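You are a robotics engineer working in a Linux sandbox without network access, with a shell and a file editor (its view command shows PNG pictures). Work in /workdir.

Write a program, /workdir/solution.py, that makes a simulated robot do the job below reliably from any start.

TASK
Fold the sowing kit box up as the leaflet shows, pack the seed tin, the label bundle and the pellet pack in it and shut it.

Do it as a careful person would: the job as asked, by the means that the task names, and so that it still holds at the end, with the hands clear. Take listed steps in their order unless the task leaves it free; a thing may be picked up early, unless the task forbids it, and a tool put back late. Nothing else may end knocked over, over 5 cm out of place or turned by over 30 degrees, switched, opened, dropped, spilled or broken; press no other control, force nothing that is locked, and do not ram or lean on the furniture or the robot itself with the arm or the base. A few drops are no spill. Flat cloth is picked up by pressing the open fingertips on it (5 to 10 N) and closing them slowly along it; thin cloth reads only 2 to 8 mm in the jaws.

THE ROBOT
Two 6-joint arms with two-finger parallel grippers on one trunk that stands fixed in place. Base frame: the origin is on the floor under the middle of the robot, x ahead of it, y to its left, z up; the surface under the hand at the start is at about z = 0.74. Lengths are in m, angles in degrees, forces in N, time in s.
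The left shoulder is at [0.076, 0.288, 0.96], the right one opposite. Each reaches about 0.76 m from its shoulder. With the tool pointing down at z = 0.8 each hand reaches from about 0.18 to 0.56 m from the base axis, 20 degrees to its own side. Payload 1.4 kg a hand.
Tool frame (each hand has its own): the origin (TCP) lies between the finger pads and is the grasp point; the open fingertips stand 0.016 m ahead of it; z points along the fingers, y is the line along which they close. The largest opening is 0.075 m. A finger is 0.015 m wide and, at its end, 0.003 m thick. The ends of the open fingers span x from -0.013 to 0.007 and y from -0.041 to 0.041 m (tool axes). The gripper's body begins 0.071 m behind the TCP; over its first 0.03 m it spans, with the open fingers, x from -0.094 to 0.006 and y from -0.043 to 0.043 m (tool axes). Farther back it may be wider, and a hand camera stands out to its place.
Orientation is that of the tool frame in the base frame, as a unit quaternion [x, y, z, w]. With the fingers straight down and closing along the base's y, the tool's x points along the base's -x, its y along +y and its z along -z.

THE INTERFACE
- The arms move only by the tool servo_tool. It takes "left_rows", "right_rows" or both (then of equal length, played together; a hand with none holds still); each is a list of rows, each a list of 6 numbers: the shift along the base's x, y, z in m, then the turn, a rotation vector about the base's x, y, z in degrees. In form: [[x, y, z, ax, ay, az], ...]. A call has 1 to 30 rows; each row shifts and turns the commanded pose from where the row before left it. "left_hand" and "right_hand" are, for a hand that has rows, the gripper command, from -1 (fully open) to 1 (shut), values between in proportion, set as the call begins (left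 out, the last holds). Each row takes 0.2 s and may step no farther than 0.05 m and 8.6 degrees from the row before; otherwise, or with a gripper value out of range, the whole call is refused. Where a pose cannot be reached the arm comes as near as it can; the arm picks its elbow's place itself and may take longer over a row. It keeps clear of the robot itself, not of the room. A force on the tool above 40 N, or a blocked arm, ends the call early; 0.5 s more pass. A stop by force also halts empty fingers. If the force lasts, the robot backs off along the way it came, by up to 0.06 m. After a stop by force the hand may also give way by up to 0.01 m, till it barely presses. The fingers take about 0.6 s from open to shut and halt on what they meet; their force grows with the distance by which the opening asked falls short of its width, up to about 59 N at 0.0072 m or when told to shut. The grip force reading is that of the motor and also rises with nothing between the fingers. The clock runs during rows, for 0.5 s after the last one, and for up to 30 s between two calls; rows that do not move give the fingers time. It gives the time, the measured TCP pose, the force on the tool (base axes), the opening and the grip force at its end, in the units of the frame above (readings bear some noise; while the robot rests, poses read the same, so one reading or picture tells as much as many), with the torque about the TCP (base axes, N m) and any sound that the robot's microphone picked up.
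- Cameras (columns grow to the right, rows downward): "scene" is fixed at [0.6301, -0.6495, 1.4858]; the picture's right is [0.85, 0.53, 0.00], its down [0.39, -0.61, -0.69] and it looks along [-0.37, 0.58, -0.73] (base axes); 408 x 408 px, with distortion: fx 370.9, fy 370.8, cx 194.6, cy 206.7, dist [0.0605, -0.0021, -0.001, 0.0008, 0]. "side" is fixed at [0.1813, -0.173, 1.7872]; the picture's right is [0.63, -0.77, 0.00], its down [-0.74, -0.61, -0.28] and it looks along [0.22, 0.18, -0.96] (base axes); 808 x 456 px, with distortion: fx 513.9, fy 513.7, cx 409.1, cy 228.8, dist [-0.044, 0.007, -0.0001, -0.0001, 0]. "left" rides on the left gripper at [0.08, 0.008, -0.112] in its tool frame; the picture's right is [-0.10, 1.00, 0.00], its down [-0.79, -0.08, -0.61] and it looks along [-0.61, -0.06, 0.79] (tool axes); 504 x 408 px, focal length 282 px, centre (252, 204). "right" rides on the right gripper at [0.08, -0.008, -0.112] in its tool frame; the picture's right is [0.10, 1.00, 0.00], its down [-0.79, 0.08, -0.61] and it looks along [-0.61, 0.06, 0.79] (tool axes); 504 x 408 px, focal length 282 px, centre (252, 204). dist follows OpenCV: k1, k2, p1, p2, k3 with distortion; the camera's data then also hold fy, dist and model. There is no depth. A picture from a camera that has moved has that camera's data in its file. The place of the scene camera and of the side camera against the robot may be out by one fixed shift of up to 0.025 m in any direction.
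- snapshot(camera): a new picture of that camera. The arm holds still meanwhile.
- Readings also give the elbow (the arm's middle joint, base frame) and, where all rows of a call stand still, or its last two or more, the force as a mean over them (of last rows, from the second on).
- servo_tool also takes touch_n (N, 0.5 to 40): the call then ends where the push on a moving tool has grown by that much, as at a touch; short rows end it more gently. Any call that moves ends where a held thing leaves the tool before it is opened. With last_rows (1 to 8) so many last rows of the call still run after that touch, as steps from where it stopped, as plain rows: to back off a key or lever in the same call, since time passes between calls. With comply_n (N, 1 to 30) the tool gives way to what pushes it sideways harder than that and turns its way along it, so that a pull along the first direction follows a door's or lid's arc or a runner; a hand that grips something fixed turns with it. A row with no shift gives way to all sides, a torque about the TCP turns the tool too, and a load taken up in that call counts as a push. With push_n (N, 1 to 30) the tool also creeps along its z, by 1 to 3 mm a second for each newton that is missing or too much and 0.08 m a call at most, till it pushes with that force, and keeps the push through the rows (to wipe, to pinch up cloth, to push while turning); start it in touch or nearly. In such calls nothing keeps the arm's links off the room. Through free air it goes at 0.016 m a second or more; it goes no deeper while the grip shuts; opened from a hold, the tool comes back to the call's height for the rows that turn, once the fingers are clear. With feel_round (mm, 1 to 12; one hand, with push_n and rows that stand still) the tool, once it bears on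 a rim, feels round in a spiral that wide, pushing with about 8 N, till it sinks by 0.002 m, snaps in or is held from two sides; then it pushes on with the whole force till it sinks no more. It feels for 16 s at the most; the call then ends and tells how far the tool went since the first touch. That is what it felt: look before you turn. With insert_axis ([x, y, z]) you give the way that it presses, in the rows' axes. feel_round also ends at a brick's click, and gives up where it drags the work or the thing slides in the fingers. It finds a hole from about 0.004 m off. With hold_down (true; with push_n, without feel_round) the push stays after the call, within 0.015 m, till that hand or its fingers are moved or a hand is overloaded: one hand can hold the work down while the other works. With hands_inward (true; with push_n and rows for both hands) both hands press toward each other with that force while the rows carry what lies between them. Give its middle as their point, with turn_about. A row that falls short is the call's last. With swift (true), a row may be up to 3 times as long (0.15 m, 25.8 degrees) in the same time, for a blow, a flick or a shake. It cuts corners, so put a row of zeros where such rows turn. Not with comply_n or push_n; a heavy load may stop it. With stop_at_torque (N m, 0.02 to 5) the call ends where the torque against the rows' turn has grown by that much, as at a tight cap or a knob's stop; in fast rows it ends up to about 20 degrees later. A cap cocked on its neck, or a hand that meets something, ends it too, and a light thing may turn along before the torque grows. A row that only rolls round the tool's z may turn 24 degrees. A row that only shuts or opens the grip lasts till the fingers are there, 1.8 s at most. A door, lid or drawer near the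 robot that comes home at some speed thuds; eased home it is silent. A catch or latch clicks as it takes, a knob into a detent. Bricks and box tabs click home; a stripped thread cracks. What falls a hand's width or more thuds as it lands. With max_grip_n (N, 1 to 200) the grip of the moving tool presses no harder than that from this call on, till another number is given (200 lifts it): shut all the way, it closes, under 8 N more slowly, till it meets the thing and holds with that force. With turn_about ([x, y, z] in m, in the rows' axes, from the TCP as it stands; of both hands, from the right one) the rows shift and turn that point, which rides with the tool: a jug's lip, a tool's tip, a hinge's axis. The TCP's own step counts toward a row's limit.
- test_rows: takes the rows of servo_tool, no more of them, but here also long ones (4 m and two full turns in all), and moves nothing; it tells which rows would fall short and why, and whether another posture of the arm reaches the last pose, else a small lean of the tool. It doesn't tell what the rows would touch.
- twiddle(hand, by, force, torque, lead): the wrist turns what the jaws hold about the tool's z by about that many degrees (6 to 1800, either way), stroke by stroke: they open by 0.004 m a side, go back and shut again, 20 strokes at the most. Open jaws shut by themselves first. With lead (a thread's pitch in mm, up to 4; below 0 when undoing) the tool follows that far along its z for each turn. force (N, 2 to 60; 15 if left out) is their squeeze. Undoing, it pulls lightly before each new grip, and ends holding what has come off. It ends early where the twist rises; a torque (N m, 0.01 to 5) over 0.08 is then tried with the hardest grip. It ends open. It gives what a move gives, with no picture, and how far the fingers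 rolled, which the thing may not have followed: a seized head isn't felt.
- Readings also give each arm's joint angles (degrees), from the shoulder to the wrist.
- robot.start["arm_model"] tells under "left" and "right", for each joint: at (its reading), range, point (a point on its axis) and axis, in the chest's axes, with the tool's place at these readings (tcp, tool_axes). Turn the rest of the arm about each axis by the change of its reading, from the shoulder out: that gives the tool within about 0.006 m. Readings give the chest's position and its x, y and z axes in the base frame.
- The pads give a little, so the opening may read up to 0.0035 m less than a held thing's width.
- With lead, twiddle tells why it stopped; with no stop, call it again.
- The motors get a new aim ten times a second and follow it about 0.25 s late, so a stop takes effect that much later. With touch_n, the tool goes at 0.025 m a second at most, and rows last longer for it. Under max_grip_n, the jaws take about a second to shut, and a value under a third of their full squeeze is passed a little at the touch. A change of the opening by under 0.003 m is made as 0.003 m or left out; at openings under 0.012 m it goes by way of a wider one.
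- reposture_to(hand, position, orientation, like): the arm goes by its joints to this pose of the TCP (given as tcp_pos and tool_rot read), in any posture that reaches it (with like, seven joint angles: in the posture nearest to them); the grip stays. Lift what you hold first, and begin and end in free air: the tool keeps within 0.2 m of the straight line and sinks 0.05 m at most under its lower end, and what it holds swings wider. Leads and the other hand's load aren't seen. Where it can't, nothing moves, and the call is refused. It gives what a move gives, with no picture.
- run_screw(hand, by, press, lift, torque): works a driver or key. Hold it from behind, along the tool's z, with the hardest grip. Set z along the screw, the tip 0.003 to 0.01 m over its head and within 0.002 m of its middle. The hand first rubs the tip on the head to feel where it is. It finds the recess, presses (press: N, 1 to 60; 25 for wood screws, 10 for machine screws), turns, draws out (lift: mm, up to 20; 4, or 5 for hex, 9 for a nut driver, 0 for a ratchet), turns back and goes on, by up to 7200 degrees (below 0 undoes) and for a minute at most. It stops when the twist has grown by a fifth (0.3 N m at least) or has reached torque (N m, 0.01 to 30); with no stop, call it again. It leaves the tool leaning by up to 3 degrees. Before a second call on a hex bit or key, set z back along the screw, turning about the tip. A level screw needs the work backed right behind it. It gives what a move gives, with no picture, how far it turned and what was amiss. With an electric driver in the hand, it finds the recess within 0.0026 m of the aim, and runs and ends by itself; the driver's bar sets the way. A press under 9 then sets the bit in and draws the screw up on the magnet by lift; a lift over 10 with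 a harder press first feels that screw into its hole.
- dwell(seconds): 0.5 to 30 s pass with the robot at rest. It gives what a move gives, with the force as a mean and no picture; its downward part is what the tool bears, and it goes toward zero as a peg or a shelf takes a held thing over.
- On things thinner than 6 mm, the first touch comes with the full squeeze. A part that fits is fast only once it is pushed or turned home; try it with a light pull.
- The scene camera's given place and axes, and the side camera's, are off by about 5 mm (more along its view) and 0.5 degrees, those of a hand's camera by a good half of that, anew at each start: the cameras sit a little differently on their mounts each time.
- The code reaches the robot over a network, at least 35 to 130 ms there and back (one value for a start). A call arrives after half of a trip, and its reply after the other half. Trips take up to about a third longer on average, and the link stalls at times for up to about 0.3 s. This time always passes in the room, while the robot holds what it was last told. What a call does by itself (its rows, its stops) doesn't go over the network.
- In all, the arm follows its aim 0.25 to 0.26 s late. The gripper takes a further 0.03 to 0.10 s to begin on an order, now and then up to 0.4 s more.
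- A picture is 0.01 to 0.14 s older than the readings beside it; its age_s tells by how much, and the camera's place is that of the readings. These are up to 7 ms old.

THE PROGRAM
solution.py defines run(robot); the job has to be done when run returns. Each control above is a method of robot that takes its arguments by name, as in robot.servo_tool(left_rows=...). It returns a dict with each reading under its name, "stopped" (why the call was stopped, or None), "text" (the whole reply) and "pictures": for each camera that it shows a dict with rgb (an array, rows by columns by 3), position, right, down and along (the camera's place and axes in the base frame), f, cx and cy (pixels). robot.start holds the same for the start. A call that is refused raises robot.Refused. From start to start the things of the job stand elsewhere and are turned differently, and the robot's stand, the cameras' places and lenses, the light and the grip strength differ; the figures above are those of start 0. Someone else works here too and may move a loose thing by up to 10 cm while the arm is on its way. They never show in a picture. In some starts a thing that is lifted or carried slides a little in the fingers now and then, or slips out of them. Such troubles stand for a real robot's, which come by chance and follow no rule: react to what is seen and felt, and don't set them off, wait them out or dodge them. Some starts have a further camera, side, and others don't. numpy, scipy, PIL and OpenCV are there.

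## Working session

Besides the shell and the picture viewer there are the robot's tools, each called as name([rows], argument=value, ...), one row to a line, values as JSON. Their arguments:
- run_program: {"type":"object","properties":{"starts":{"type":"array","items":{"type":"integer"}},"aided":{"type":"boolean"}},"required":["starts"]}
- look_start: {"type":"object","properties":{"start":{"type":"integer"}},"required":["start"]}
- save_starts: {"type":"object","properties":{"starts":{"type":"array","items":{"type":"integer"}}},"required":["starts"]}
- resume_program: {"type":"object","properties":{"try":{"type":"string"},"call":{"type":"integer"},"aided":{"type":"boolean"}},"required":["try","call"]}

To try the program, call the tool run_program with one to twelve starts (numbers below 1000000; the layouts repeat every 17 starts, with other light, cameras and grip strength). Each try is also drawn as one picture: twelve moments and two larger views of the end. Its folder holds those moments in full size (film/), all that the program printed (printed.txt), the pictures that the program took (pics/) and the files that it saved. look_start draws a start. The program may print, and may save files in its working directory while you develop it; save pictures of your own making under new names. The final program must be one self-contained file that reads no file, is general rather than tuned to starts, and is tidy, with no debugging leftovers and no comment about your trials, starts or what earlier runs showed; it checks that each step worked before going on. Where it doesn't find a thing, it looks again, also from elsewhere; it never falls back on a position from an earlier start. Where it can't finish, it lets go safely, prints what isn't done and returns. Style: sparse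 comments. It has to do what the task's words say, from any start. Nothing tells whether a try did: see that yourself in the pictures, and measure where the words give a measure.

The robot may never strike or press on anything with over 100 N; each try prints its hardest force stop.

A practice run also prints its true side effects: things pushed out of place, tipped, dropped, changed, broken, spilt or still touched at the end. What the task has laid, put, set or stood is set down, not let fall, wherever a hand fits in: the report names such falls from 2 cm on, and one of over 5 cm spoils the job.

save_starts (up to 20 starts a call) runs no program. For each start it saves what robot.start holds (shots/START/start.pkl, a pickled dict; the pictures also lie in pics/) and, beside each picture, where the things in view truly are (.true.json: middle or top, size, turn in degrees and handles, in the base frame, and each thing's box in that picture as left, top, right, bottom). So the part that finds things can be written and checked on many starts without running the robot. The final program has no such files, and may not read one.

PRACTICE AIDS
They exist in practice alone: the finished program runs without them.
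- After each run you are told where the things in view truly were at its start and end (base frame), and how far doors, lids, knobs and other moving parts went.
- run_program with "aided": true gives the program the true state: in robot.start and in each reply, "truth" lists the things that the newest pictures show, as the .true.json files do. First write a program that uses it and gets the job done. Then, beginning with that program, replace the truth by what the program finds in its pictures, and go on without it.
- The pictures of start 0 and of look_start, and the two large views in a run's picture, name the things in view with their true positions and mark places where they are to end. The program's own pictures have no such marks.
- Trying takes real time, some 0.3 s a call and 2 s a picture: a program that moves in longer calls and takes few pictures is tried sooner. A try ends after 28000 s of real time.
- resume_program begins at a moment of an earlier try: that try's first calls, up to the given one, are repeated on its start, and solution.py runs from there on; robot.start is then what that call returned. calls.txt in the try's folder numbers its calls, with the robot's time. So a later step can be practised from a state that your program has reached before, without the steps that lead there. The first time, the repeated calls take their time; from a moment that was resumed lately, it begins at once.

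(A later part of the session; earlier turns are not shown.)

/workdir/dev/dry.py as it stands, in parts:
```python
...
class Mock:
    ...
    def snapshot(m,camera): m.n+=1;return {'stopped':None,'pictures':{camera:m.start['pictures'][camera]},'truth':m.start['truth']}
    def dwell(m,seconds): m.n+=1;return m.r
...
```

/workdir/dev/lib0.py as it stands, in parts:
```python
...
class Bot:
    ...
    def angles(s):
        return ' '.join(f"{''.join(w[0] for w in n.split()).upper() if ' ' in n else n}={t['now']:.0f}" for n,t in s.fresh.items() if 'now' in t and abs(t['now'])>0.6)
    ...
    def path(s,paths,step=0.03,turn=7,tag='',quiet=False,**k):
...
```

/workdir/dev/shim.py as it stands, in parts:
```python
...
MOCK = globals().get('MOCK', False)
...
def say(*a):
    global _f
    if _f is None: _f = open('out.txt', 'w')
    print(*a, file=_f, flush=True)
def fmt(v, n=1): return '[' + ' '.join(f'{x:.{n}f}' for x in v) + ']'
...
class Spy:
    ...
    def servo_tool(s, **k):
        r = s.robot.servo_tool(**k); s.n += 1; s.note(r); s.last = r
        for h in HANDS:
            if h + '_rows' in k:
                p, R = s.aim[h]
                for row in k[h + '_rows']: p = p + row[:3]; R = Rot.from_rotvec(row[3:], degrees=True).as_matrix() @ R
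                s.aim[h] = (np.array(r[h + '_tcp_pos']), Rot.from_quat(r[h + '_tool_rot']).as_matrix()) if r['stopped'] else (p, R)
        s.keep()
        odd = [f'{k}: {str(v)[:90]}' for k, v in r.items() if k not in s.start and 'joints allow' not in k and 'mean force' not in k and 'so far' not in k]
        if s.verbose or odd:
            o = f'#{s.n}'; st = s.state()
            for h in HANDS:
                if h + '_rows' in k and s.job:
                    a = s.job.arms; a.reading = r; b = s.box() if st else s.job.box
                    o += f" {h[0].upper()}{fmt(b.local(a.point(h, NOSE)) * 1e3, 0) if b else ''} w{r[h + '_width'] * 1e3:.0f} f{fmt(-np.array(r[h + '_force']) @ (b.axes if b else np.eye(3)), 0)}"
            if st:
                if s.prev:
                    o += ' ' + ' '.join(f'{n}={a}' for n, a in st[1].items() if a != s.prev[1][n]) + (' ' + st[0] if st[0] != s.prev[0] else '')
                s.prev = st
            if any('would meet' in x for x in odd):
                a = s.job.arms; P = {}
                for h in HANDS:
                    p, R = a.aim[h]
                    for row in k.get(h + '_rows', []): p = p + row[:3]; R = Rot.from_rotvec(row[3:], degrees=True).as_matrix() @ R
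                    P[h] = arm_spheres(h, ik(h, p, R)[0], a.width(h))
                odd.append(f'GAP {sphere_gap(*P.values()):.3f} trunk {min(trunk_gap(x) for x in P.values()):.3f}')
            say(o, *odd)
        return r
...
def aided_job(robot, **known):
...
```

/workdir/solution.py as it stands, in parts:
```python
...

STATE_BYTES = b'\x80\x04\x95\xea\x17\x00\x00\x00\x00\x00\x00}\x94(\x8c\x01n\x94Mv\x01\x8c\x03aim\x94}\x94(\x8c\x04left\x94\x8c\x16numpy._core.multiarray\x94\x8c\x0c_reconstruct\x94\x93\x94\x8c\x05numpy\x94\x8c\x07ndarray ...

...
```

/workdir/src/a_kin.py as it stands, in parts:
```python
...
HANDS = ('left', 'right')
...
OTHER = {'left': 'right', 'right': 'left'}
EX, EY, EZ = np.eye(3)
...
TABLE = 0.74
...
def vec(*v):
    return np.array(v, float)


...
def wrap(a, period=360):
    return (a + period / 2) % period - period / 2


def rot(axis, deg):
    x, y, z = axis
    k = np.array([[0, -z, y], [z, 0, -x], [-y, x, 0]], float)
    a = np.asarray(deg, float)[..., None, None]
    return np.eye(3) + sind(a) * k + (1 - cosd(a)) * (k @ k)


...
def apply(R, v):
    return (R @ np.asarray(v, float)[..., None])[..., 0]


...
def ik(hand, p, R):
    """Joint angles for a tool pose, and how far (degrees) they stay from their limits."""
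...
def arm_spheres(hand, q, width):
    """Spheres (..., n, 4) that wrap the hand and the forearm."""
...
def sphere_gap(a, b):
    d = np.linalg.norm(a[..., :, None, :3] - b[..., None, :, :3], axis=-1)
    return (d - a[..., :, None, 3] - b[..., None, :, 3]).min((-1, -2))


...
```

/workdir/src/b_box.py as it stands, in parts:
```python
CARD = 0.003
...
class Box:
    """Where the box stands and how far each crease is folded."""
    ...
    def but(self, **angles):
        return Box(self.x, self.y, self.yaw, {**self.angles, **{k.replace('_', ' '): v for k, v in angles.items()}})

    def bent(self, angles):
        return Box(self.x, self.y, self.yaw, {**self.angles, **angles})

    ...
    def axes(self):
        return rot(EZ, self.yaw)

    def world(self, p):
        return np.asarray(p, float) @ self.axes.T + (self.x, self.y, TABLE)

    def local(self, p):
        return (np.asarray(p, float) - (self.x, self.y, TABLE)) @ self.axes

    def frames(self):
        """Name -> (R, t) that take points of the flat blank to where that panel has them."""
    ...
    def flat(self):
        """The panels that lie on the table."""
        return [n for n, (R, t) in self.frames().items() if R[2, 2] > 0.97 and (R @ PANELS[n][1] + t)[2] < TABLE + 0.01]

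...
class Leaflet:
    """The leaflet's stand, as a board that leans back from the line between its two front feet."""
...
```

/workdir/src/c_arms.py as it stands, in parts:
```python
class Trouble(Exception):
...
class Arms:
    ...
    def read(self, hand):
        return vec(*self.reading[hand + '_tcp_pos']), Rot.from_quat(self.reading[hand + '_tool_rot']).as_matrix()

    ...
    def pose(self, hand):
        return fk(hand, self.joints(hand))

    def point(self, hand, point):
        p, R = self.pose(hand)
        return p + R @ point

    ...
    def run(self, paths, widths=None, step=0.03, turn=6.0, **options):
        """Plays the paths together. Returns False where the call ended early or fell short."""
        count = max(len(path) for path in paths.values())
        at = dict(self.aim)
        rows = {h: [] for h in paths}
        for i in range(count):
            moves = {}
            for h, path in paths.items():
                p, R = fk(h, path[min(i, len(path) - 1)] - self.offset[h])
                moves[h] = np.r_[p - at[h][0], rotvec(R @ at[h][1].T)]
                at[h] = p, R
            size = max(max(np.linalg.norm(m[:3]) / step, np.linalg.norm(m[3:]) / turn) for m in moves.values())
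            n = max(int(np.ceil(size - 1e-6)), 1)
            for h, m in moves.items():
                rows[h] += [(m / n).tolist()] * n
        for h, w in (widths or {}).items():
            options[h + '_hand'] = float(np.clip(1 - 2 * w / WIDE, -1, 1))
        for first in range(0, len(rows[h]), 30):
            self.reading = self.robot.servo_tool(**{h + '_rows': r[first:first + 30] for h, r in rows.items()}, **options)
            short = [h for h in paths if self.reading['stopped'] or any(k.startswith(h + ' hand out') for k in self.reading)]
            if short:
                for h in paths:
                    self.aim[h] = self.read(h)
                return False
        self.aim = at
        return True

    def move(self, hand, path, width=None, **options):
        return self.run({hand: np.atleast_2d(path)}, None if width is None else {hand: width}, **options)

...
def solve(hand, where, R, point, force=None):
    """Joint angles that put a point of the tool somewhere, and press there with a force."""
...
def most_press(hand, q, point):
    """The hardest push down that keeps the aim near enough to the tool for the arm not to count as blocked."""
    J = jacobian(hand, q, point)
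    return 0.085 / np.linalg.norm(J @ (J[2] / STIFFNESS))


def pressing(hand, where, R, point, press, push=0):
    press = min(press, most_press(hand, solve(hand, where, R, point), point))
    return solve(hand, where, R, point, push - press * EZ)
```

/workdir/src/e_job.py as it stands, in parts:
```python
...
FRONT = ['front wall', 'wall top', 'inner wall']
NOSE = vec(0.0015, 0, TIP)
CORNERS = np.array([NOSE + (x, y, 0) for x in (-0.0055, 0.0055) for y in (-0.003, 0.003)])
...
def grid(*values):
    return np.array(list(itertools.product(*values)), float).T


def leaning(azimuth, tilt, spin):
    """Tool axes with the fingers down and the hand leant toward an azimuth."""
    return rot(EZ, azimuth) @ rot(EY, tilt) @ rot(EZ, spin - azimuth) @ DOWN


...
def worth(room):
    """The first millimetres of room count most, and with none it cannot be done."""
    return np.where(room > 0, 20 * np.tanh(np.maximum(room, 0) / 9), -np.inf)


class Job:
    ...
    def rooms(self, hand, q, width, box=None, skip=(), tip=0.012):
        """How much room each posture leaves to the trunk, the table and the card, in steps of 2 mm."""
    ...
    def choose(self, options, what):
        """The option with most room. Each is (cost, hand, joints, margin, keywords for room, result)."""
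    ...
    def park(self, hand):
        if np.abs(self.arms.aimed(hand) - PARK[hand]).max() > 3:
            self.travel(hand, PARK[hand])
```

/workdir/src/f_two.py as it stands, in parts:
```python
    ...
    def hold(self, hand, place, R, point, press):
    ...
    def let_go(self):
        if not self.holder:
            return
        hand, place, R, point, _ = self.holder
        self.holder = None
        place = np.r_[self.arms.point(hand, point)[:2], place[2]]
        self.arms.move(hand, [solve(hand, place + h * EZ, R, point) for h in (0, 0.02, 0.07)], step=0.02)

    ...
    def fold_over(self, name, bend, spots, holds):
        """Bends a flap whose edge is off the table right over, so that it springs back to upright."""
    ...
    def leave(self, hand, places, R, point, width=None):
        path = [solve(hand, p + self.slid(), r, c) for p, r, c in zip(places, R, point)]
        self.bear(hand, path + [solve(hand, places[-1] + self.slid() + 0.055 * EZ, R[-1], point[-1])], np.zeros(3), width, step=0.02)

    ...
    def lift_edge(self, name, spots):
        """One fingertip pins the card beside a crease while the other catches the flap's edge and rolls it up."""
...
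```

```bash
cd /workdir && tail -2 runs/045*/calls.txt; cat > dev/t8.py <<'E'
def run(robot):
    spy,job=aided_job(robot)
    self=job;arms=job.arms;hand='right'
    def tell(w):
        for c in ('side','right','scene'):
            spy.snapshot(c)
            if 'wall top' in spy.fresh and 'inner wall' in spy.fresh: break
        else: w+=' STALE'
        a={n:spy.truth[n]['now'] for n in FRONT}
        b=job.box.bent(a);R,t=b.frames()['inner wall']
        say(w,c,fmt(a.values()),'tab',fmt(b.local(R@vec(0,-0.1808,0.0015)+t)*1e3,2))
    p,R=arms.pose(hand);here=arms.point(hand,NOSE)
    self.leave(hand,here[None]+0.02*EZ,R[None],NOSE[None])
    self.let_go();self.park('left');tell('free')
    box=job.box
    place=box.world(vec(0,-0.072,0.052));opts=[]
    for h in HANDS:
        for az,tilt,spin in zip(*grid(range(0,360,45),(0,10,20),(90,270))):
            R=box.axes@leaning(az,tilt,spin)
            q,m=ik(h,place-R@NOSE,R)
            opts.append((0.3*tilt+max(25-most_press(h,q,NOSE),0),h,q,m,dict(width=0,box=box,skip=FRONT+['left front ear','right front ear']),(h,R)))
    h,R=self.choose(opts,'top');say(h,fmt(-R[:,2]@box.axes,2),fmt(R[:,0]@box.axes,2))
    self.park(OTHER[h])
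    self.hold(h,place,R,NOSE,6);tell('6')
    for f in (10,15,20,26):
        arms.move(h, pressing(h, self.holder[1], R, NOSE, f), step=0.012);tell(str(f))
    self.let_go();self.park(h);tell('free');robot.dwell(seconds=10);spy.n+=1;tell('later')
E
./mk dev/t8.py 0 045 413; grep -v '^#' /tmp/dry/out.txt
```

```text
412 647.1 s servo_tool
413 647.2 s snapshot
dry ok, calls 23
== box 399 90 16.2 FW=90 WT=75 IW=104 LS=89 LFE=90 LBE=82 RS=90 RFE=90 RBE=80
free side [89.6 75.4 103.5] tab [-0.00 -69.08 2.08]
right [-0.00 -0.17 0.98] [-0.00 -0.98 -0.17]
6 side [89.6 75.4 103.5] tab [-0.00 -69.08 2.08]
10 side [89.6 75.4 103.5] tab [-0.00 -69.08 2.08]
15 side [89.6 75.4 103.5] tab [-0.00 -69.08 2.08]
20 side [89.6 75.4 103.5] tab [-0.00 -69.08 2.08]
26 side [89.6 75.4 103.5] tab [-0.00 -69.08 2.08]
free side [89.6 75.4 103.5] tab [-0.00 -69.08 2.08]
later side [89.6 75.4 103.5] tab [-0.00 -69.08 2.08]
```

resume_program(try="runs/045_start0", call=413, aided=true)

```text
start 0: the program ran to its end; ended at 690 s after 27 calls; force stops 0; side effects: none; picture: runs/046_start0/film.png
truly, at the start (base frame, m): sowing kit box middle [0.406, 0.093, 0.741], turned 16.0 degrees; seed tin middle [0.613, -0.158, 0.75], turned 118.0 degrees; sowing kit box inside top [0.406, 0.094, 0.743], turned 16.0 degrees; label bundle middle [0.431, -0.2, 0.749], turned -17.0 degrees; pellet pack middle [0.342, -0.332, 0.75], turned -178.0 degrees; sowing kit box left side middle [0.305, 0.063, 0.741], turned to -0.0 degrees (shut 90.0, open 0.0); sowing kit box left back ear middle [0.277, 0.159, 0.741], turned to 0.0 degrees (shut 90.0, open 0.0); sowing kit box left front ear middle [0.334, -0.036, 0.741], turned to -0.0 degrees (shut 90.0, open 0.0); sowing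 kit box back wall middle [0.378, 0.189, 0.741], turned to -0.0 degrees (shut 90.0, open 0.0); sowing kit box front wall middle [0.435, -0.004, 0.741], turned to -0.0 degrees (shut 90.0, open 0.0); sowing kit box wall top middle [0.442, -0.03, 0.741], turned to -0.0 degrees (shut 90.0, open 0.0); sowing kit box inner wall middle [0.45, -0.056, 0.741], turned to 0.0 degrees (shut 90.0, open 0.0); sowing kit box right side middle [0.508, 0.122, 0.741], turned to -0.0 degrees (shut 90.0, open 0.0); sowing kit box left lid wing middle [0.258, 0.257, 0.741], turned to 0.0 degrees (shut 90.0, open 0.0); sowing kit box lid middle [0.351, 0.281, 0.741], turned to 0.0 degrees (shut 90.0, open 0.0); sowing kit box right back ear middle [0.479, 0.218, 0.741], turned to 0.0 degrees (shut 90.0, open 0.0)
truly, at the end (base frame, m): sowing kit box middle [0.423, 0.084, 0.742], turned 9.0 degrees; seed tin middle [0.613, -0.158, 0.75], turned 118.0 degrees; sowing kit box inside top [0.423, 0.086, 0.743], turned 9.0 degrees; label bundle middle [0.431, -0.2, 0.749], turned -17.0 degrees; pellet pack middle [0.342, -0.332, 0.75], turned -178.0 degrees; sowing kit box lid flap middle [0.379, 0.368, 0.742], turned to 0.1 degrees (shut 90.0, open 0.0); sowing kit box lid middle [0.393, 0.278, 0.741], turned to 0.1 degrees (shut 90.0, open 0.0); sowing kit box right lid wing middle [0.486, 0.296, 0.742], turned to 0.1 degrees (shut 90.0, open 0.0); sowing kit box left lid wing middle [0.298, 0.266, 0.742], turned to 0.1 degrees (shut 90.0, open 0.0); sowing kit box right back ear middle [0.466, 0.169, 0.766], turned to 81.0 degrees (shut 90.0, open 0.0); sowing kit box back wall middle [0.408, 0.184, 0.742], turned to -0.1 degrees (shut 90.0, open 0.0); sowing kit box left back ear middle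 [0.357, 0.152, 0.766], turned to 82.2 degrees (shut 90.0, open 0.0); leaflet middle [0.672, 0.172, 0.873], turned -79.0 degrees; sowing kit box right side middle [0.504, 0.097, 0.766], turned to 89.1 degrees (shut 90.0, open 0.0); sowing kit box left side middle [0.342, 0.071, 0.766], turned to 89.0 degrees (shut 90.0, open 0.0); sowing kit box wall top middle [0.435, 0.012, 0.79], turned to 86.6 degrees (shut 90.0, open 0.0)
truly, parts that move: sowing kit box left side turns from 90 (shut) to 0 (open) degrees: -0 at the start, -0 to 89.2 on the way, 89 at the end; sowing kit box left back ear turns from 90 (shut) to 0 (open) degrees: 0 at the start, 0 to 82.3 on the way, 82.2 at the end; sowing kit box left front ear turns from 90 (shut) to 0 (open) degrees: -0 at the start, -0 to -0 on the way, -0 at the end; sowing kit box back wall turns from 90 (shut) to 0 (open) degrees: -0 at the start, -0.1 to 0.5 on the way, -0.1 at the end; sowing kit box front wall turns from 90 (shut) to 0 (open) degrees: -0 at the start, -0 to 90.5 on the way, 89.4 at the end; sowing kit box wall top turns from 90 (shut) to 0 (open) degrees: -0 at the start, -0 to 86.6 on the way, 86.6 at the end; sowing kit box inner wall turns from 90 (shut) to 0 (open) degrees: 0 at the start, 0 to 113.2 on the way, 92.5 at the end; sowing kit box right side turns from 90 (shut) to 0 (open) degrees: -0 at the start, -0 to 89.8 on the way, 89.1 at the end
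```

```bash
cd /workdir && ./oe | cut -c1-200
```

```text
== box 399 90 16.2 FW=90 WT=75 IW=104 LS=89 LFE=90 LBE=82 RS=90 RFE=90 RBE=80
#415 L[9 85 6] w0 f[-2 1 0] R[5 -78 74] w35 f[2 1 1]
#416 L[26 59 100] w0 f[0 1 0] RS=89 RBE=81 box 423 84 9.0
#417 L[39 264 267] w0 f[0 1 0]
free side [89.6 75.4 103.5] tab [-0.00 -69.08 2.08]
right [-0.00 -0.17 0.98] [-0.00 -0.98 -0.17]
#419 R[-14 -63 121] w0 f[0 0 0]
#420 R[-14 -63 62] w0 f[2 1 -1]
#421 R[-16 -63 53] w0 f[0 -1 -5] WT=80 IW=99
#422 R[-16 -64 53] w0 f[-1 -2 -8] WT=81 IW=98 heard: click, click
6 side [89.5 80.6 98.4] tab [0.00 -69.03 1.48]
#424 R[-16 -65 52] w0 f[-2 -3 -11]
10 side [89.5 80.6 98.4] tab [0.00 -69.03 1.48]
#426 R[-17 -64 51] w0 f[2 0 -15]
15 side [89.5 81.1 98.0] tab [0.00 -69.11 1.42]
#428 R[-17 -64 49] w0 f[0 -2 -20] WT=85 IW=94
20 side [89.5 85.2 93.9] tab [-0.00 -69.04 0.94]
#430 R[-18 -64 49] w0 f[0 -1 -21] WT=86 IW=93
26 side [89.6 86.5 92.6] tab [-0.00 -69.03 0.77]
#432 R[-20 -66 116] w0 f[-1 1 1] FW=89 WT=87 IW=92
#433 R[-130 -452 241] w0 f[-1 0 0]  box 423 84 8.9
free STALE scene [89.4 86.6 92.5] tab [-0.00 -69.03 0.79]
later STALE scene [89.4 86.6 92.5] tab [-0.00 -69.03 0.79]
```

```bash
cd /workdir && python - <<'E'
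import pickle,glob
import numpy as np
st=pickle.load(open(glob.glob('/workdir/runs/045*/states.pkl')[0],'rb'))
for k in (394,396,398,412): r=st[k]['reading'];print(k,r['left_force'],r['left_tcp_pos'],np.round(st[k]['aim']['left'][0],4),r['stopped'])
st=pickle.load(open(glob.glob('/workdir/runs/046*/states.pkl')[0],'rb'))
for k in (415,416,422): r=st[k]['reading'];print(k,r['left_force'],r['left_tcp_pos'],np.round(st[k]['aim']['left'][0],4),r['stopped'],r.get('heard'))
E
```

```text
394 [2.4, -2.4, 13.6] [0.3627, 0.1845, 0.7582] [0.3099 0.2097 0.7311] None
396 [-0.1, 0.0, 0.3] [0.3687, 0.1797, 0.7626] [0.3099 0.2097 0.7311] stopped in row 2 (right hand): the held thing left the tool; the commanded pose is now the measured one
398 [-0.4, -0.1, -0.3] [0.3674, 0.1814, 0.7615] [0.3099 0.2097 0.7311] None
412 [-1.0, -0.4, 0.7] [0.367, 0.1818, 0.7612] [0.3099 0.2097 0.7311] None
415 [2.1, -0.9, -0.3] [0.3813, 0.1749, 0.7633] [0.3279 0.1994 0.7356] None None
416 [0.3, -0.6, -0.2] [0.4347, 0.1502, 0.8566] [0.3826 0.1746 0.8319] None None
422 [-0.1, -0.8, 0.8] [0.4162, 0.349, 1.0243] [0.3622 0.3758 0.9993] None click, click
```

```bash
cd /workdir && cat dev/t5.py dev/t3.py; python - <<'E'
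import pickle,glob
import numpy as np
from scipy.spatial.transform import Rotation as Rot
a=pickle.load(open(glob.glob('/workdir/runs/045*/states.pkl')[0],'rb'))[396]
f=glob.glob('/workdir/runs/046*/states.pkl')[0];st=pickle.load(open(f,'rb'))
p0,R0=a['aim']['left'];p1=np.array(a['reading']['left_tcp_pos']);R1=Rot.from_quat(a['reading']['left_tool_rot']).as_matrix()
for k,s in st.items():
    p,R=s['aim']['left'];s['aim']['left']=(p-p0+p1,R@R0.T@R1)
pickle.dump(st,open(f,'wb'));k=max(st);print(k,st[k]['aim']['left'][0],st[k]['reading']['left_tcp_pos'],np.degrees(Rot.from_matrix(st[k]['aim']['left'][1]@Rot.from_quat(st[k]['reading']['left_tool_rot']).as_matrix().T).magnitude()))
s=open('/workdir/src/c_arms.py').read()
s=s.replace("""            if short:
                for h in paths:
                    self.aim[h] = self.read(h)
                return False""","""            if short:
                for h in HANDS if self.reading['stopped'] else paths:
                    self.aim[h] = self.read(h)
                return False""")
open('/workdir/src/c_arms.py','w').write(s)
s=open('/workdir/dev/shim.py').read()
s=s.replace("""            if h + '_rows' in k:
                p, R = s.aim[h]
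                for row in k[h + '_rows']: p""","""            if True:
                p, R = s.aim[h]
                for row in k.get(h + '_rows', []): p""")
open('/workdir/dev/shim.py','w').write(s)
E
tail -3 runs/046*/calls.txt; grep -h -o "[a-z]* hand out[^:]*: [^:]*" runs/*/out.txt | sort | uniq -c | sort -rn | head -5
```

```text
def run(robot):
    spy,job=aided_job(robot)
    def lift(name,spots,least=13):
        for i in range(5):
            if job.box.angles[name]>least: break
            job.lift_edge(name,spots)
            if MOCK: job.box.angles[name]=20
            else: job.see()
    lift('left side',[0,0.03,-0.03]); lift('right side',[0,0.03,-0.03])
    for name,s in (('left side',-1),('right side',1)):
        job.fold_over(name,168,[0,0.03,-0.03],[(s*x,y) for y in (0.03,-0.03,0.06,-0.06,0.1,-0.1) for x in (-0.01,-0.04)])
        if not MOCK: job.see()
    job.let_go();job.park('left');job.park('right');job.see()
def run(robot):
    spy,job=aided_job(robot)
    def see(**k):
        if MOCK: job.box=job.box.but(**k)
        else: job.see()
    if MOCK: job.box=Box(.399,.089,15.9).but(left_side=86,right_side=89,left_front_ear=-28,left_back_ear=-28,right_front_ear=-17,right_back_ear=-17)
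    say('STAGE lift')
    for i in range(5):
        if job.box.angles['inner wall']+job.box.angles['wall top']>11: break
        job.lift_edge('inner wall',[0,0.02,-0.02]); see(inner_wall=16)
    for name in ('left front ear','right front ear'):
        job.fold_ear(name,155,[(0,0.06),(0,0.1),(0,0.15),(0,0.2)]); see()
    for name in ('left back ear','right back ear'):
        job.fold_ear(name,155,[(0,-0.1),(0,-0.15)]); see()
    spots=[(0,0.04),(0.03,0.04),(-0.03,0.04)]
    for name in ('left side','right side'):
        if job.box.angles[name]<84: job.right_side(name,spots+[(0,0.1),(0,0.15),(0,-0.1)]); see()
    say('STAGE raise')
    job.raise_front(spots); see()
    say('STAGE roll')
    job.roll_front(spots); see()
    job.let_go();job.park('left');job.park('right');job.see()
440 [0.4209957  0.34575945 1.03082824] [0.4163, 0.3492, 1.0248] 1.6521702532757043
438 690.0 s snapshot
439 690.2 s snapshot
440 690.3 s snapshot
     50 left hand out of reach, approached as far as the arm can': 'row 1 (row 1
      9 left hand out of reach, approached as far as the arm can': "row 1 (row 1
      5 left hand out of reach, approached as far as the arm can': 'row 2 (row 2
      3 left hand out of reach, approached as far as the arm can: row 6 (row 6
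      2 right hand out of reach, approached as far as the arm can': 'row 1 (row 1
```

```bash
cd /workdir && cat > src/g_lid.py <<'E'

    def drags(self, hand, spots, states, press):
        """Ways to keep a fingertip on a spot of the card while the box moves through these states."""
        R = leaning(*grid(range(0, 360, 45), (0, 15, 30, 42), range(0, 360, 30)))
        R = R[np.unique(np.round(R.reshape(-1, 9), 3) + 0.0, axis=0, return_index=True)[1]]
        corner = CORNERS[np.argmin(R[:, 2] @ CORNERS.T, axis=1)]
        found = []
        for spot in spots:
            keep, room, joints = np.arange(len(R)), np.full(len(R), 20.0), np.zeros((len(R), len(states), 6))
            for k, box in enumerate(states):
                axes = rot(EZ, box.yaw - states[0].yaw) @ R[keep]
                joints[keep, k], margin = ik(hand, box.world(vec(*spot, CARD)) - apply(axes, corner[keep]), axes)
                keep, margin = keep[margin > 6], margin[margin > 6]
                room[keep] = np.minimum.reduce([room[keep], margin - 3, self.rooms(hand, joints[keep, k], 0, box, box.flat())])
                keep = keep[room[keep] > 2]
            found += [(worth(room[i]) - 8 * (1 + R[i, 2, 2]), joints[i], spot, R[i], corner[i]) for i in keep]
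        return sorted(found, key=lambda f: -f[0])[:150]

    def shift(self, goal, spots, press=7):
        """Slides the box over the table under a fingertip of each hand."""
        arms, box = self.arms, self.box
        start = vec(box.x, box.y, box.yaw)
        way = vec(*(goal[:2] - start[:2]), wrap(goal[2] - box.yaw))
        count = int(max(np.linalg.norm(way[:2]) / 0.02, abs(way[2]) / 5)) + 3
        states = [Box(*(start + t * way), box.angles) for t in np.linspace(0, 1, count)]
        left, right = found = [self.drags(h, spots, [Box(*(start + t * way), box.angles) for t in (0, 0.33, 0.67, 1)], press) for h in HANDS]
        if not left or not right:
            raise Trouble('no way to slide the box')
        spheres = [arm_spheres(h, vec(*[f[1] for f in fs]), 0) for h, fs in zip(HANDS, found)]
        gaps = vec(*[sphere_gap(s, spheres[1]).min(-1) for s in spheres[0]])
        span = np.linalg.norm(vec(*[f[2] for f in left])[:, None] - vec(*[f[2] for f in right]), axis=-1)
        score = worth(500 * gaps - 8) + vec(*[f[0] for f in left])[:, None] + [f[0] for f in right] + 60 * np.minimum(span, 0.2)
        score[span < 0.09] = -np.inf
        if score.max() == -np.inf:
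            raise Trouble('no way to slide the box')
        chosen = {h: fs[i][2:] for h, fs, i in zip(HANDS, found, np.unravel_index(np.argmax(score), score.shape))}
        say('shift', round(score.max(), 1), *[f'{h} {c[0]} {fmt(-c[1][:, 2], 2)}' for h, c in chosen.items()])
        self.let_go()
        for hand in HANDS:
            self.park(hand)
        local = {}
        for hand, (spot, R, corner) in chosen.items():
            self.hold(hand, box.world(vec(*spot, CARD)), R, corner, press)
            local[hand] = np.r_[box.local(self.held_at)[:2], CARD]
        lead = {h: np.zeros(3) for h in HANDS}
        for state in states[1:] + states[-1:] * 2:
            turn = rot(EZ, state.yaw - box.yaw)
            arms.run({h: [solve(h, state.world(local[h]) + lead[h], turn @ R, corner, -press * EZ)] for h, (_, R, corner) in chosen.items()}, step=0.015)
            for hand, (_, _, corner) in chosen.items():
                lead[hand] = np.clip(lead[hand] + 0.5 * (state.world(local[hand]) - arms.point(hand, corner)) * (1, 1, 0), -0.04, 0.04)
        self.box, self.holder = states[-1], None
        places = {h: np.r_[arms.point(h, corner)[:2], TABLE + CARD] for h, (_, _, corner) in chosen.items()}
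        arms.run({h: [solve(h, places[h] + z * EZ, turn @ R, corner) for z in (0, 0.02, 0.07)] for h, (_, R, corner) in chosen.items()}, step=0.02)
E
cat > dev/t9.py <<'E'
def run(robot):
    spy,job=aided_job(robot)
    def see(**k):
        if MOCK: job.box=job.box.but(**k)
        else: job.see()
    job.shift(vec(0.37,-0.04,0),[(0,0),(0,0.16),(0,0.2),(0,0.24)]); job.park('left');job.park('right');see()
    def lift(name,spots,least=13):
        for i in range(5):
            if job.box.angles[name]>least: break
            job.lift_edge(name,spots);see(**{name:20})
    lift('left lid wing',[0.013,0.0,0.03]);lift('right lid wing',[-0.013,0,-0.03]);lift('lid flap',[0,0.03,-0.03])
    say('STAGE fold')
    for name,s in (('left lid wing',-1),('right lid wing',1)):
        job.fold_over(name,172,[-s*0.013,0,-s*0.03],[(s*x,y) for y in (0.1,0.14,0.25,0.03,-0.03) for x in (-0.01,-0.04)]);see()
    job.fold_over('lid flap',120,[0,0.03,-0.03],[(0,0.14),(0,0.16),(0,0.18)]);see()
    job.let_go();job.park('left');job.park('right');job.see()
E
./mk dev/t9.py 0 046 440; grep -v '^#' /tmp/dry/out.txt | grep -v err
```

```text
dry ok, calls 86
== box 423 84 9.0 FW=89 WT=87 IW=92 LS=89 LFE=90 LBE=82 RS=89 RFE=90 RBE=81
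shift 70.8 left (0, 0.24) [-0.00 -0.00 1.00] right (0, 0) [-0.18 -0.18 0.97]
lift left lid wing left -1 0 48 [-68.0 211.0 3.0]
  shut 3.0 expected 49.7
lift right lid wing left 1 0 48 [68.0 211.0 3.0]
  shut 3.0 expected 49.7
lift lid flap left 1 0 48 [0.0 258.6 3.0]
  shut 3.0 expected 51.5
STAGE fold
left lid wing left -1 0 0.013 -10 hold right [10.0 30.0 3.0] [-0.00 -0.50 0.87]
right lid wing left 1 0 -0.013 -10 hold right [-10.0 30.0 3.0] [-0.18 -0.18 0.97]
lid flap left 1 0 0 -25 hold right [0.0 140.0 3.0] [-0.00 -0.26 0.97]
```

resume_program(try="runs/046_start0", call=440, aided=true)

```text
start 0: the program crashed; ended at 906 s after 123 calls; force stops 1, the hardest at 40 N; side effects: kit box is still touched; kit box left dust is still touched; picture: runs/047_start0/film.png
truly, at the start (base frame, m): sowing kit box middle [0.406, 0.093, 0.741], turned 16.0 degrees; seed tin middle [0.613, -0.158, 0.75], turned 118.0 degrees; sowing kit box inside top [0.406, 0.094, 0.743], turned 16.0 degrees; label bundle middle [0.431, -0.2, 0.749], turned -17.0 degrees; pellet pack middle [0.342, -0.332, 0.75], turned -178.0 degrees; sowing kit box left side middle [0.305, 0.063, 0.741], turned to -0.0 degrees (shut 90.0, open 0.0); sowing kit box left back ear middle [0.277, 0.159, 0.741], turned to 0.0 degrees (shut 90.0, open 0.0); sowing kit box left front ear middle [0.334, -0.036, 0.741], turned to -0.0 degrees (shut 90.0, open 0.0); sowing kit box back wall middle [0.378, 0.189, 0.741], turned to -0.0 degrees (shut 90.0, open 0.0); sowing kit box front wall middle [0.435, -0.004, 0.741], turned to -0.0 degrees (shut 90.0, open 0.0); sowing kit box wall top middle [0.442, -0.03, 0.741], turned to -0.0 degrees (shut 90.0, open 0.0); sowing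 kit box inner wall middle [0.45, -0.056, 0.741], turned to 0.0 degrees (shut 90.0, open 0.0); sowing kit box right side middle [0.508, 0.122, 0.741], turned to -0.0 degrees (shut 90.0, open 0.0); sowing kit box left lid wing middle [0.258, 0.257, 0.741], turned to 0.0 degrees (shut 90.0, open 0.0); sowing kit box lid middle [0.351, 0.281, 0.741], turned to 0.0 degrees (shut 90.0, open 0.0); sowing kit box right back ear middle [0.479, 0.218, 0.741], turned to 0.0 degrees (shut 90.0, open 0.0)
truly, at the end (base frame, m): sowing kit box middle [0.385, -0.021, 0.741], turned -3.0 degrees; seed tin middle [0.613, -0.158, 0.75], turned 118.0 degrees; sowing kit box inside top [0.385, -0.019, 0.743], turned -3.0 degrees; label bundle middle [0.431, -0.2, 0.749], turned -17.0 degrees; pellet pack middle [0.342, -0.332, 0.75], turned -178.0 degrees; sowing kit box left lid wing middle [0.303, 0.183, 0.75], turned to 28.3 degrees (shut 90.0, open 0.0); sowing kit box inner wall middle [0.381, -0.091, 0.766], turned to 92.6 degrees (shut 90.0, open 0.0); sowing kit box front wall middle [0.381, -0.098, 0.766], turned to 89.4 degrees (shut 90.0, open 0.0); sowing kit box wall top middle [0.381, -0.094, 0.79], turned to 86.5 degrees (shut 90.0, open 0.0); sowing kit box right side middle [0.467, -0.025, 0.766], turned to 89.0 degrees (shut 90.0, open 0.0); sowing kit box left side middle [0.303, -0.016, 0.766], turned to 89.0 degrees (shut 90.0, open 0.0); sowing kit box lid middle [0.395, 0.175, 0.741], turned to -0.0 degrees (shut 90.0, open 0.0); sowing kit box right back ear middle [0.444, 0.054, 0.766], turned to 80.3 degrees (shut 90.0, open 0.0); sowing kit box left back ear middle [0.334, 0.059, 0.766], turned to 81.8 degrees (shut 90.0, open 0.0); sowing kit box back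 wall middle [0.39, 0.08, 0.741], turned to -0.0 degrees (shut 90.0, open 0.0); sowing kit box lid flap middle [0.4, 0.265, 0.748], turned to 20.4 degrees (shut 90.0, open 0.0)
truly, parts that move: sowing kit box left side turns from 90 (shut) to 0 (open) degrees: -0 at the start, -0 to 89 on the way, 89 at the end; sowing kit box left back ear turns from 90 (shut) to 0 (open) degrees: 0 at the start, 0 to 82.3 on the way, 81.8 at the end; sowing kit box left front ear turns from 90 (shut) to 0 (open) degrees: -0 at the start, -0 to 89.6 on the way, 89.6 at the end; sowing kit box back wall turns from 90 (shut) to 0 (open) degrees: -0 at the start, -0.2 to -0 on the way, -0 at the end; sowing kit box front wall turns from 90 (shut) to 0 (open) degrees: -0 at the start, -0 to 89.6 on the way, 89.4 at the end; sowing kit box wall top turns from 90 (shut) to 0 (open) degrees: -0 at the start, -0 to 86.6 on the way, 86.5 at the end; sowing kit box inner wall turns from 90 (shut) to 0 (open) degrees: 0 at the start, 0 to 103.5 on the way, 92.6 at the end; sowing kit box right side turns from 90 (shut) to 0 (open) degrees: -0 at the start, -0 to 89.6 on the way, 89 at the end
Traceback (most recent call last):
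  File "solution.py", line 1059, in run
    job.fold_over(name,172,[-s*0.013,0,-s*0.03],[(s*x,y) for y in (0.1,0.14,0.25,0.03,-0.03) for x in (-0.01,-0.04)]);see()
    ~~~~~~~~~~~~~^^^^^^^^^^^^^^^^^^^^^^^^^^^^^^^^^^^^^^^^^^^^^^^^^^^^^^^^^^^^^^^^^^^^^^^^^^^^^^^^^^^^^^^^^^^^^^^^^^^^
  File "solution.py", line 745, in fold_over
    at = self.follow(hand, places, R, point, forces, widths, limit=27)
  File "solution.py", line 596, in follow
    self.bear(hand, [aim], felt, None if widths is None else widths[goal], **options)
    ~~~~~~~~~^^^^^^^^^^^^^^^^^^^^^^^^^^^^^^^^^^^^^^^^^^^^^^^^^^^^^^^^^^^^^^^^^^^^^^^^
  File "solution.py", line 587, in bear
    raise Trouble('an arm was stopped')
<run_path>.Trouble: an arm was stopped
```

```bash
cd /workdir && ./oe | cut -c1-190 | grep -E "^[^#]|[A-Z]=|stopped|out of|box" | sed 's/ff \[[^]]*\] //'
```

```text
== box 423 84 8.9 FW=89 WT=87 IW=92 LS=89 LFE=90 LBE=82 RS=89 RFE=90 RBE=81
shift 70.8 left (0, 0.24) [-0.00 -0.00 1.00] right (0, 0) [-0.18 -0.18 0.97]
#449 R[-1 5 74] w0 f[0 1 -1]  box 423 84 9.0
#454 L[-6 239 2] w0 f[-1 -3 -10] R[-8 -1 5] w0 f[-2 -4 -4]  box 417 74 8.0
#455 L[-7 237 2] w0 f[-1 -4 -10] R[-12 -6 5] w0 f[-3 -4 -5]  box 410 57 6.8
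#456 L[-7 235 2] w0 f[-2 -3 -10] R[-14 -8 4] w0 f[-1 -3 -4]  box 405 40 6.2
#457 L[-8 233 3] w0 f[-2 -3 -9] R[-17 -11 4] w0 f[-1 -3 -8]  box 401 24 6.0
#458 L[-7 230 2] w0 f[-1 -4 -11] R[-18 -13 4] w0 f[1 -2 -5]  box 396 9 5.9
#459 L[-9 228 2] w0 f[0 -4 -10] R[-20 -15 4] w0 f[-2 -2 -3]  box 392 -5 5.1
#460 L[-8 226 2] w0 f[-1 -3 -9] R[-21 -16 4] w0 f[-2 -2 -4]  box 387 -19 5.0
#461 L[-8 225 2] w0 f[1 -5 -10] R[-22 -17 3] w0 f[-2 -2 -6]  box 387 -19 5.1
#462 L[-8 226 2] w0 f[0 -4 -9] R[-22 -16 3] w0 f[-1 -1 -4]  box 387 -20 5.0
#465 R[-55 -359 240] w0 f[0 0 1]  box 387 -20 5.1
== box 387 -20 5.1 FW=89 WT=87 IW=92 LS=89 LFE=90 LBE=82 RS=89 RFE=90 RBE=81
lift left lid wing left -1 0 48 [-68.0 211.0 3.0]
#467 L[-105 216 59] w61 f[0 1 -1]  box 387 -20 5.0
#473 L[-105 215 4] w45 f[0 0 0]  box 386 -19 5.9 stopped in row 2 (left hand): the force on the tool passed its limit at 40 N (the readings are from after the stop); the
#474 L[-116 212 4] w0 f[1 0 -2] RBE=80 box 388 -20 4.3
  shut 0.0 expected 49.7
#476 L[-95 208 7] w61 f[-1 0 0]  box 382 -18 7.1 stopped in row 13 (left hand): the arm was blocked (hand on something outside); the commanded pose is now the measured on
== box 382 -18 7.1 FW=89 WT=87 IW=92 LS=89 LFE=90 LBE=82 RS=89 RFE=90 RBE=80
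lift left lid wing left -1 10 48 [-68.0 211.0 3.0]
#486 L[-96 213 2] w47 f[-1 -1 -21]  box 380 -18 7.2
  shut 47.0 expected 49.7
#489 L[-90 216 18] w35 f[1 -1 -16] LLW=52 box 381 -19 7.1
#490 L[-101 216 30] w61 f[-3 0 -7] LLW=22
#491 L[-108 216 72] w61 f[-2 1 0]  box 378 -17 7.8
== box 378 -17 7.8 FW=89 WT=87 IW=92 LS=89 LFE=90 LBE=82 LLW=22 RS=89 RFE=90 RBE=80
lift right lid wing left 1 0 48 [68.0 211.0 3.0]
#499 L[93 207 0] w48 f[-3 1 -20] RLW=1 box 379 -16 7.7
  shut 47.7 expected 49.7
#502 L[75 207 4] w2 f[-3 -1 -13] IW=93 RLW=12 box 378 -18 8.0
#503 L[95 207 28] w60 f[-1 0 -6]  box 377 -19 8.2
#504 L[97 207 73] w61 f[1 -1 0]  box 376 -19 9.0
== box 376 -19 9.0 FW=89 WT=87 IW=93 LS=89 LFE=90 LBE=82 LLW=22 RS=89 RFE=90 RBE=80 RLW=12
lift right lid wing left 1 0 48 [68.0 211.0 3.0]
#513 L[91 209 2] w49 f[-1 0 -22] RLW=13
  shut 48.8 expected 48.9
#516 L[83 211 17] w36 f[-3 0 -16] RLW=60 box 374 -22 9.8
#517 L[93 209 31] w60 f[-2 0 -3] RLW=27 box 373 -22 10.1
#518 L[100 208 75] w60 f[2 -1 0] WT=86 box 372 -22 10.9
== box 372 -22 10.9 FW=89 WT=86 IW=93 LS=89 LFE=90 LBE=82 LLW=22 RS=89 RFE=90 RBE=80 RLW=27
lift lid flap left 1 0 48 [0.0 258.6 3.0]
#526 L[1 292 0] w48 f[-1 0 -21]  box 371 -18 10.9
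#527 L[0 290 0] w44 f[-1 -1 -22]  box 371 -17 10.8
  shut 44.0 expected 51.5
#529 L[-1 281 15] w36 f[0 1 -23] LF=50 box 372 -18 11.0
#530 L[-1 293 28] w62 f[-2 1 -6] LF=20
#531 L[-5 301 70] w63 f[1 0 0]  box 371 -18 10.8
== box 371 -18 10.8 FW=89 WT=86 IW=93 LF=20 LS=89 LFE=90 LBE=82 LLW=22 RS=89 RFE=90 RBE=80 RLW=27
STAGE fold
left lid wing left -1 10 0.013 -10 hold right [10.0 -30.0 3.0] [0.00 0.00 1.00]
#533 L[65 395 240] w63 f[1 0 1]  box 371 -18 11.0
#534 R[3 -30 75] w0 f[1 1 -1]  box 371 -18 10.9
#542 L[-86 214 9] w50 f[3 0 -1] R[-1 -28 1] w0 f[-1 1 -14]  box 372 -18 10.8 | err 0 3 [-6 5 1] slid [-2 2 0] felt [3 0.3 0.3]
#543 L[-86 216 16] w50 f[1 1 0] R[0 -28 1] w0 f[-2 0 -15] LLW=27 | err 8 6 [2 3 2] slid [-2 2 0] felt [1.7 0.5 2.8]
#544 L[-86 217 22] w47 f[2 0 -1] R[1 -28 1] w0 f[-1 1 -14] LLW=32 box 372 -18 10.2 | err 11 10 [3 0 0] slid [-1 1 0] felt [2.3 0.8 2.4]
#545 L[-88 216 25] w40 f[3 0 1] R[1 -29 0] w0 f[-2 -1 -15] L=1 LLW=34 box 373 -17 9.1 | err 15 14 [2 -1 0] slid [-1 2 0] felt [2.9 0.8 3.3]
#546 L[-91 216 28] w33 f[2 0 0] R[0 -29 1] w0 f[-2 -1 -16] L=2 LLW=36 box 375 -16 7.7 | err 19 18 [2 -3 0] slid [0 2 0] felt [3.4 0.4 2.9]
#547 L[-94 215 30] w28 f[3 0 1] R[0 -28 1] w0 f[-3 -1 -15] LLW=38 box 376 -16 6.1 | err 23 23 [1 -3 0] slid [0 3 0] felt [3.6 -0.1 2.2]
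#548 L[-98 214 31] w20 f[2 -1 0] R[-1 -28 1] w0 f[-2 0 -15] LLW=40 box 378 -16 4.2 | err 30 29 [1 -5 1] slid [1 3 0] felt [3.5 -0.8 2.7]
#549 L[-97 213 33] w20 f[3 -2 0] R[-1 -27 1] w0 f[-2 0 -12] L=4 LLW=41 box 379 -16 2.9 | err 36 34 [3 -5 0] slid [1 4 0] felt [3.7 -1.2 1.8]
#550 L[-98 213 31] w20 f[5 -3 0] R[-1 -27 1] w0 f[-3 1 -14]  box 380 -16 2.0 | err 40 37 [4 -6 1] slid [1 3 0] felt [4.2 -1.7 1.0]
#551 L[-98 213 29] w20 f[3 -3 0] R[-2 -27 1] w0 f[-2 1 -15]  box 381 -17 1.2 | err 43 40 [4 -7 1] slid [1 2 0] felt [4.2 -2.4 0.8]
#552 L[-97 214 27] w20 f[5 -4 0] R[-1 -27 1] w0 f[-5 1 -16]  box 381 -17 1.1 | err 46 41 [7 -7 1] slid [2 3 0] felt [4.6 -3.3 0.7]
#553 L[-96 214 27] w20 f[6 -4 0] R[-1 -27 1] w0 f[-4 2 -15] LLW=43 box 381 -17 0.9 | err 47 44 [6 -7 0] slid [2 3 0] felt [5.1 -3.6 -0.1]
#554 L[-98 213 23] w20 f[3 -3 -1] R[-2 -26 1] w0 f[-4 1 -16] L=2 box 382 -18 0.1 | err 50 46 [7 -7 0] slid [2 3 0] felt [5.5 -4 -1.1]
#555 L[-96 215 21] w20 f[6 -4 -2] R[-2 -26 1] w0 f[-4 2 -15] L=1 box 382 -18 0.0 | err 52 49 [6 -8 0] slid [2 2 0] felt [5.7 -4.6 -1.3]
#556 L[-100 213 17] w20 f[4 -4 -2] R[-2 -25 1] w0 f[-5 3 -15] L=0 LLW=36 box 383 -19 -1.0 | err 55 52 [8 -8 0] slid [2 2 0] felt [6 -5.1 -2.0]
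#557 L[-102 211 14] w20 f[7 -6 -4] R[-3 -25 1] w0 f[-5 3 -14] LLW=31 box 384 -20 -2.1 | err 58 56 [6 -7 -1] slid [2 1 0] felt [6.2 -5.2 -4.0]
#558 L[-104 210 13] w20 f[7 -4 -7] R[-3 -25 1] w0 f[-6 1 -15] LLW=30 box 385 -21 -2.9 | err 60 57 [4 -6 -3] slid [2 1 0] felt [6.5 -5.4 -6.2]
#559 L[-103 211 13] w20 f[8 -4 -8] R[-3 -25 1] w0 f[-6 2 -13] LLW=29 | err 60 58 [3 -7 -2] slid [1 1 0] felt [7.2 -5.7 -7.4]
#562 L[-104 210 12] w20 f[8 -4 -11] R[-4 -25 1] w0 f[-6 3 -15] LLW=28 | err 60 58 [4 -6 -2] slid [1 1 0] felt [8.2 -7.1 -10.4]
#563 L[-104 210 12] w20 f[9 -5 -11] R[-4 -25 1] w0 f[-6 5 -14]  left hand out of reach, approached as far as the arm can: row 1 (row 1: the arm would meet the other arm; short by 0.004 m and
```

```bash
cd /workdir && cat > dev/plan.py <<'E'
"""Offline planning helpers: exec the sources with a fake robot."""
import glob,pickle,sys,time
import numpy as np
G={'__name__':'sol','MOCK':True,'STATE_BYTES':None}
src=''.join(open(f).read() for f in sorted(glob.glob('/workdir/src/*.py')))+open('/workdir/dev/shim.py').read()
exec(compile(src,'src','exec'),G);globals().update({k:v for k,v in G.items() if not k.startswith('__')})
LOG=[]
G['say']=lambda *a:LOG.append(' '.join(map(str,a)))
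class Planned(Exception): pass
def planner(box,leaflet=((0.616,-0.056),(0.530,0.362))):
    class R: start=pickle.load(open('/workdir/shots/0/start.pkl','rb'))
    job=Job(R());job.box=box;job.leaflet=Leaflet(vec(*leaflet[0],TABLE),vec(*leaflet[1],TABLE))
    def stop(*a,**k): raise Planned
    job.take_hold=job.let_go=stop
    pair=job.pair
    def spy(*a,**k):
        r=pair(*a,**k);LOG.append(f'score {r[2]:.1f}');return r
    job.pair=spy
    return job
def attempt(box,fn,*a,**k):
    LOG.clear();job=planner(box,**k);t=time.time()
    try: getattr(job,fn)(*a)
    except Planned: pass
    except Trouble as e: LOG.append('NO')
    return ' '.join(LOG)+f' ({time.time()-t:.1f}s)'
TRAY=dict(left_side=89,right_side=89,left_front_ear=90,right_front_ear=90,left_back_ear=85,right_back_ear=85,front_wall=90,wall_top=88,inner_wall=92)
E
cat > /tmp/p.py <<'E'
import sys;sys.path.insert(0,'/workdir/dev')
from plan import *
for pose in ((.37,-.02,0),(.37,-.08,0),(.37,-.14,0),(.40,-.08,0),(.37,-.06,15),(.37,-.06,-15)):
    b=Box(*pose).but(**TRAY,left_lid_wing=22,right_lid_wing=22,lid_flap=20)
    for name,s in (('left lid wing',-1),('right lid wing',1)):
        print(pose,attempt(b,'fold_over',name,172,[-s*0.013,s*0.012,-s*0.04],[(s*x,y) for y in (0.2,0.16,0.25,0.135) for x in (-0.035,-0.06)]))
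E
python /tmp/p.py
```

```text
(0.37, -0.02, 0) score 13.3 left lid wing right 1 10 -0.012 -25 hold left [60.0 250.0 3.0] [0.18 0.18 0.97] (8.4s)
(0.37, -0.02, 0) score 15.9 right lid wing left 1 0 -0.013 -10 hold right [-60.0 160.0 3.0] [-0.18 -0.18 0.97] (4.7s)
(0.37, -0.08, 0) score 15.6 left lid wing left -1 0 0.013 -25 hold right [60.0 135.0 3.0] [-0.00 -0.50 0.87] (8.3s)
(0.37, -0.08, 0) score 16.6 right lid wing left -1 0 -0.04 -10 hold right [-35.0 160.0 3.0] [-0.18 -0.18 0.97] (6.0s)
(0.37, -0.14, 0) score 16.3 left lid wing left -1 0 0.013 -25 hold right [60.0 135.0 3.0] [-0.00 -0.50 0.87] (8.5s)
(0.37, -0.14, 0) score 15.6 right lid wing left 1 0 -0.04 -10 hold right [-60.0 135.0 3.0] [-0.00 -0.50 0.87] (5.2s)
(0.4, -0.08, 0) score 14.0 left lid wing left -1 0 0.04 -25 hold right [60.0 135.0 3.0] [-0.00 -0.50 0.87] (10.6s)
(0.4, -0.08, 0) score 14.7 right lid wing left 1 10 -0.013 -10 hold right [-35.0 160.0 3.0] [-0.50 0.00 0.87] (2.6s)
(0.37, -0.06, 15) score 2.9 left lid wing left -1 10 0.013 -25 hold right [60.0 160.0 3.0] [0.13 -0.22 0.97] (7.2s)
(0.37, -0.06, 15) score 16.6 right lid wing left 1 0 -0.013 -25 hold right [-60.0 135.0 3.0] [-0.07 -0.25 0.97] (6.8s)
(0.37, -0.06, -15) score 17.7 left lid wing left 1 0 0.013 -10 hold right [35.0 135.0 3.0] [0.13 -0.48 0.87] (5.5s)
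(0.37, -0.06, -15) score 1.5 right lid wing left 1 20 0.012 -10 hold right [-35.0 135.0 3.0] [-0.48 -0.13 0.87] (3.3s)
```

```bash
cd /workdir && ./oe | cut -c1-150 | sed -n '/^#467/,/^#476/p;/^#479/,/^#487/p;/^#494/,/^#502/p;/^#522/,/^#529/p'
```

```text
#467 L[-105 216 59] w61 f[0 1 -1]  box 387 -20 5.0
#468 L[-105 215 7] w61 f[1 0 0]
#469 L[-103 213 7] w61 f[1 0 0]
#470 L[-100 211 8] w61 f[-1 0 0]
#471 L[-102 212 3] w61 f[1 1 -6]
#472 L[-105 212 2] w60 f[-2 2 -27]
#473 L[-105 215 4] w45 f[0 0 0]  box 386 -19 5.9 stopped in row 2 (left hand): the force on the tool passed its limit at 40 N (the readings are from a
#474 L[-116 212 4] w0 f[1 0 -2] RBE=80 box 388 -20 4.3
#475 L[-116 212 4] w0 f[-1 0 -3]
  shut 0.0 expected 49.7
#476 L[-95 208 7] w61 f[-1 0 0]  box 382 -18 7.1 stopped in row 13 (left hand): the arm was blocked (hand on something outside); the commanded pose is
#479 L[-105 217 61] w61 f[0 0 1]
#480 L[-104 216 10] w61 f[0 -1 -1]
#481 L[-103 217 10] w61 f[1 -1 -1]
#482 L[-100 215 11] w61 f[0 -1 0]
#483 L[-100 216 11] w61 f[-1 0 -1]
#484 L[-100 216 5] w61 f[2 -1 -4]
#485 L[-102 213 2] w61 f[-1 0 -22]
#486 L[-96 213 2] w47 f[-1 -1 -21]  box 380 -18 7.2
#487 L[-96 213 2] w47 f[0 -1 -22]
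#494 L[94 211 9] w61 f[1 0 -1]
#495 L[95 212 7] w61 f[1 0 0]
#496 L[99 211 10] w61 f[2 -2 0]
#497 L[99 211 3] w61 f[1 0 -3]
#498 L[98 210 0] w61 f[0 0 -20]
#499 L[93 207 0] w48 f[-3 1 -20] RLW=1 box 379 -16 7.7
#500 L[93 207 -1] w48 f[-2 0 -22]
#501 L[93 207 -1] w48 f[-2 0 -21]
  shut 47.7 expected 49.7
#502 L[75 207 4] w2 f[-3 -1 -13] IW=93 RLW=12 box 378 -18 8.0
#522 L[-3 292 7] w63 f[1 -1 0]
#523 L[-1 291 8] w63 f[0 0 1]
#524 L[1 292 2] w63 f[0 0 -5]
#525 L[1 294 1] w63 f[-1 4 -24]
#526 L[1 292 0] w48 f[-1 0 -21]  box 371 -18 10.9
#527 L[0 290 0] w44 f[-1 -1 -22]  box 371 -17 10.8
#528 L[0 290 0] w44 f[-1 -1 -23]
  shut 44.0 expected 51.5
#529 L[-1 281 15] w36 f[0 1 -23] LF=50 box 372 -18 11.0
```

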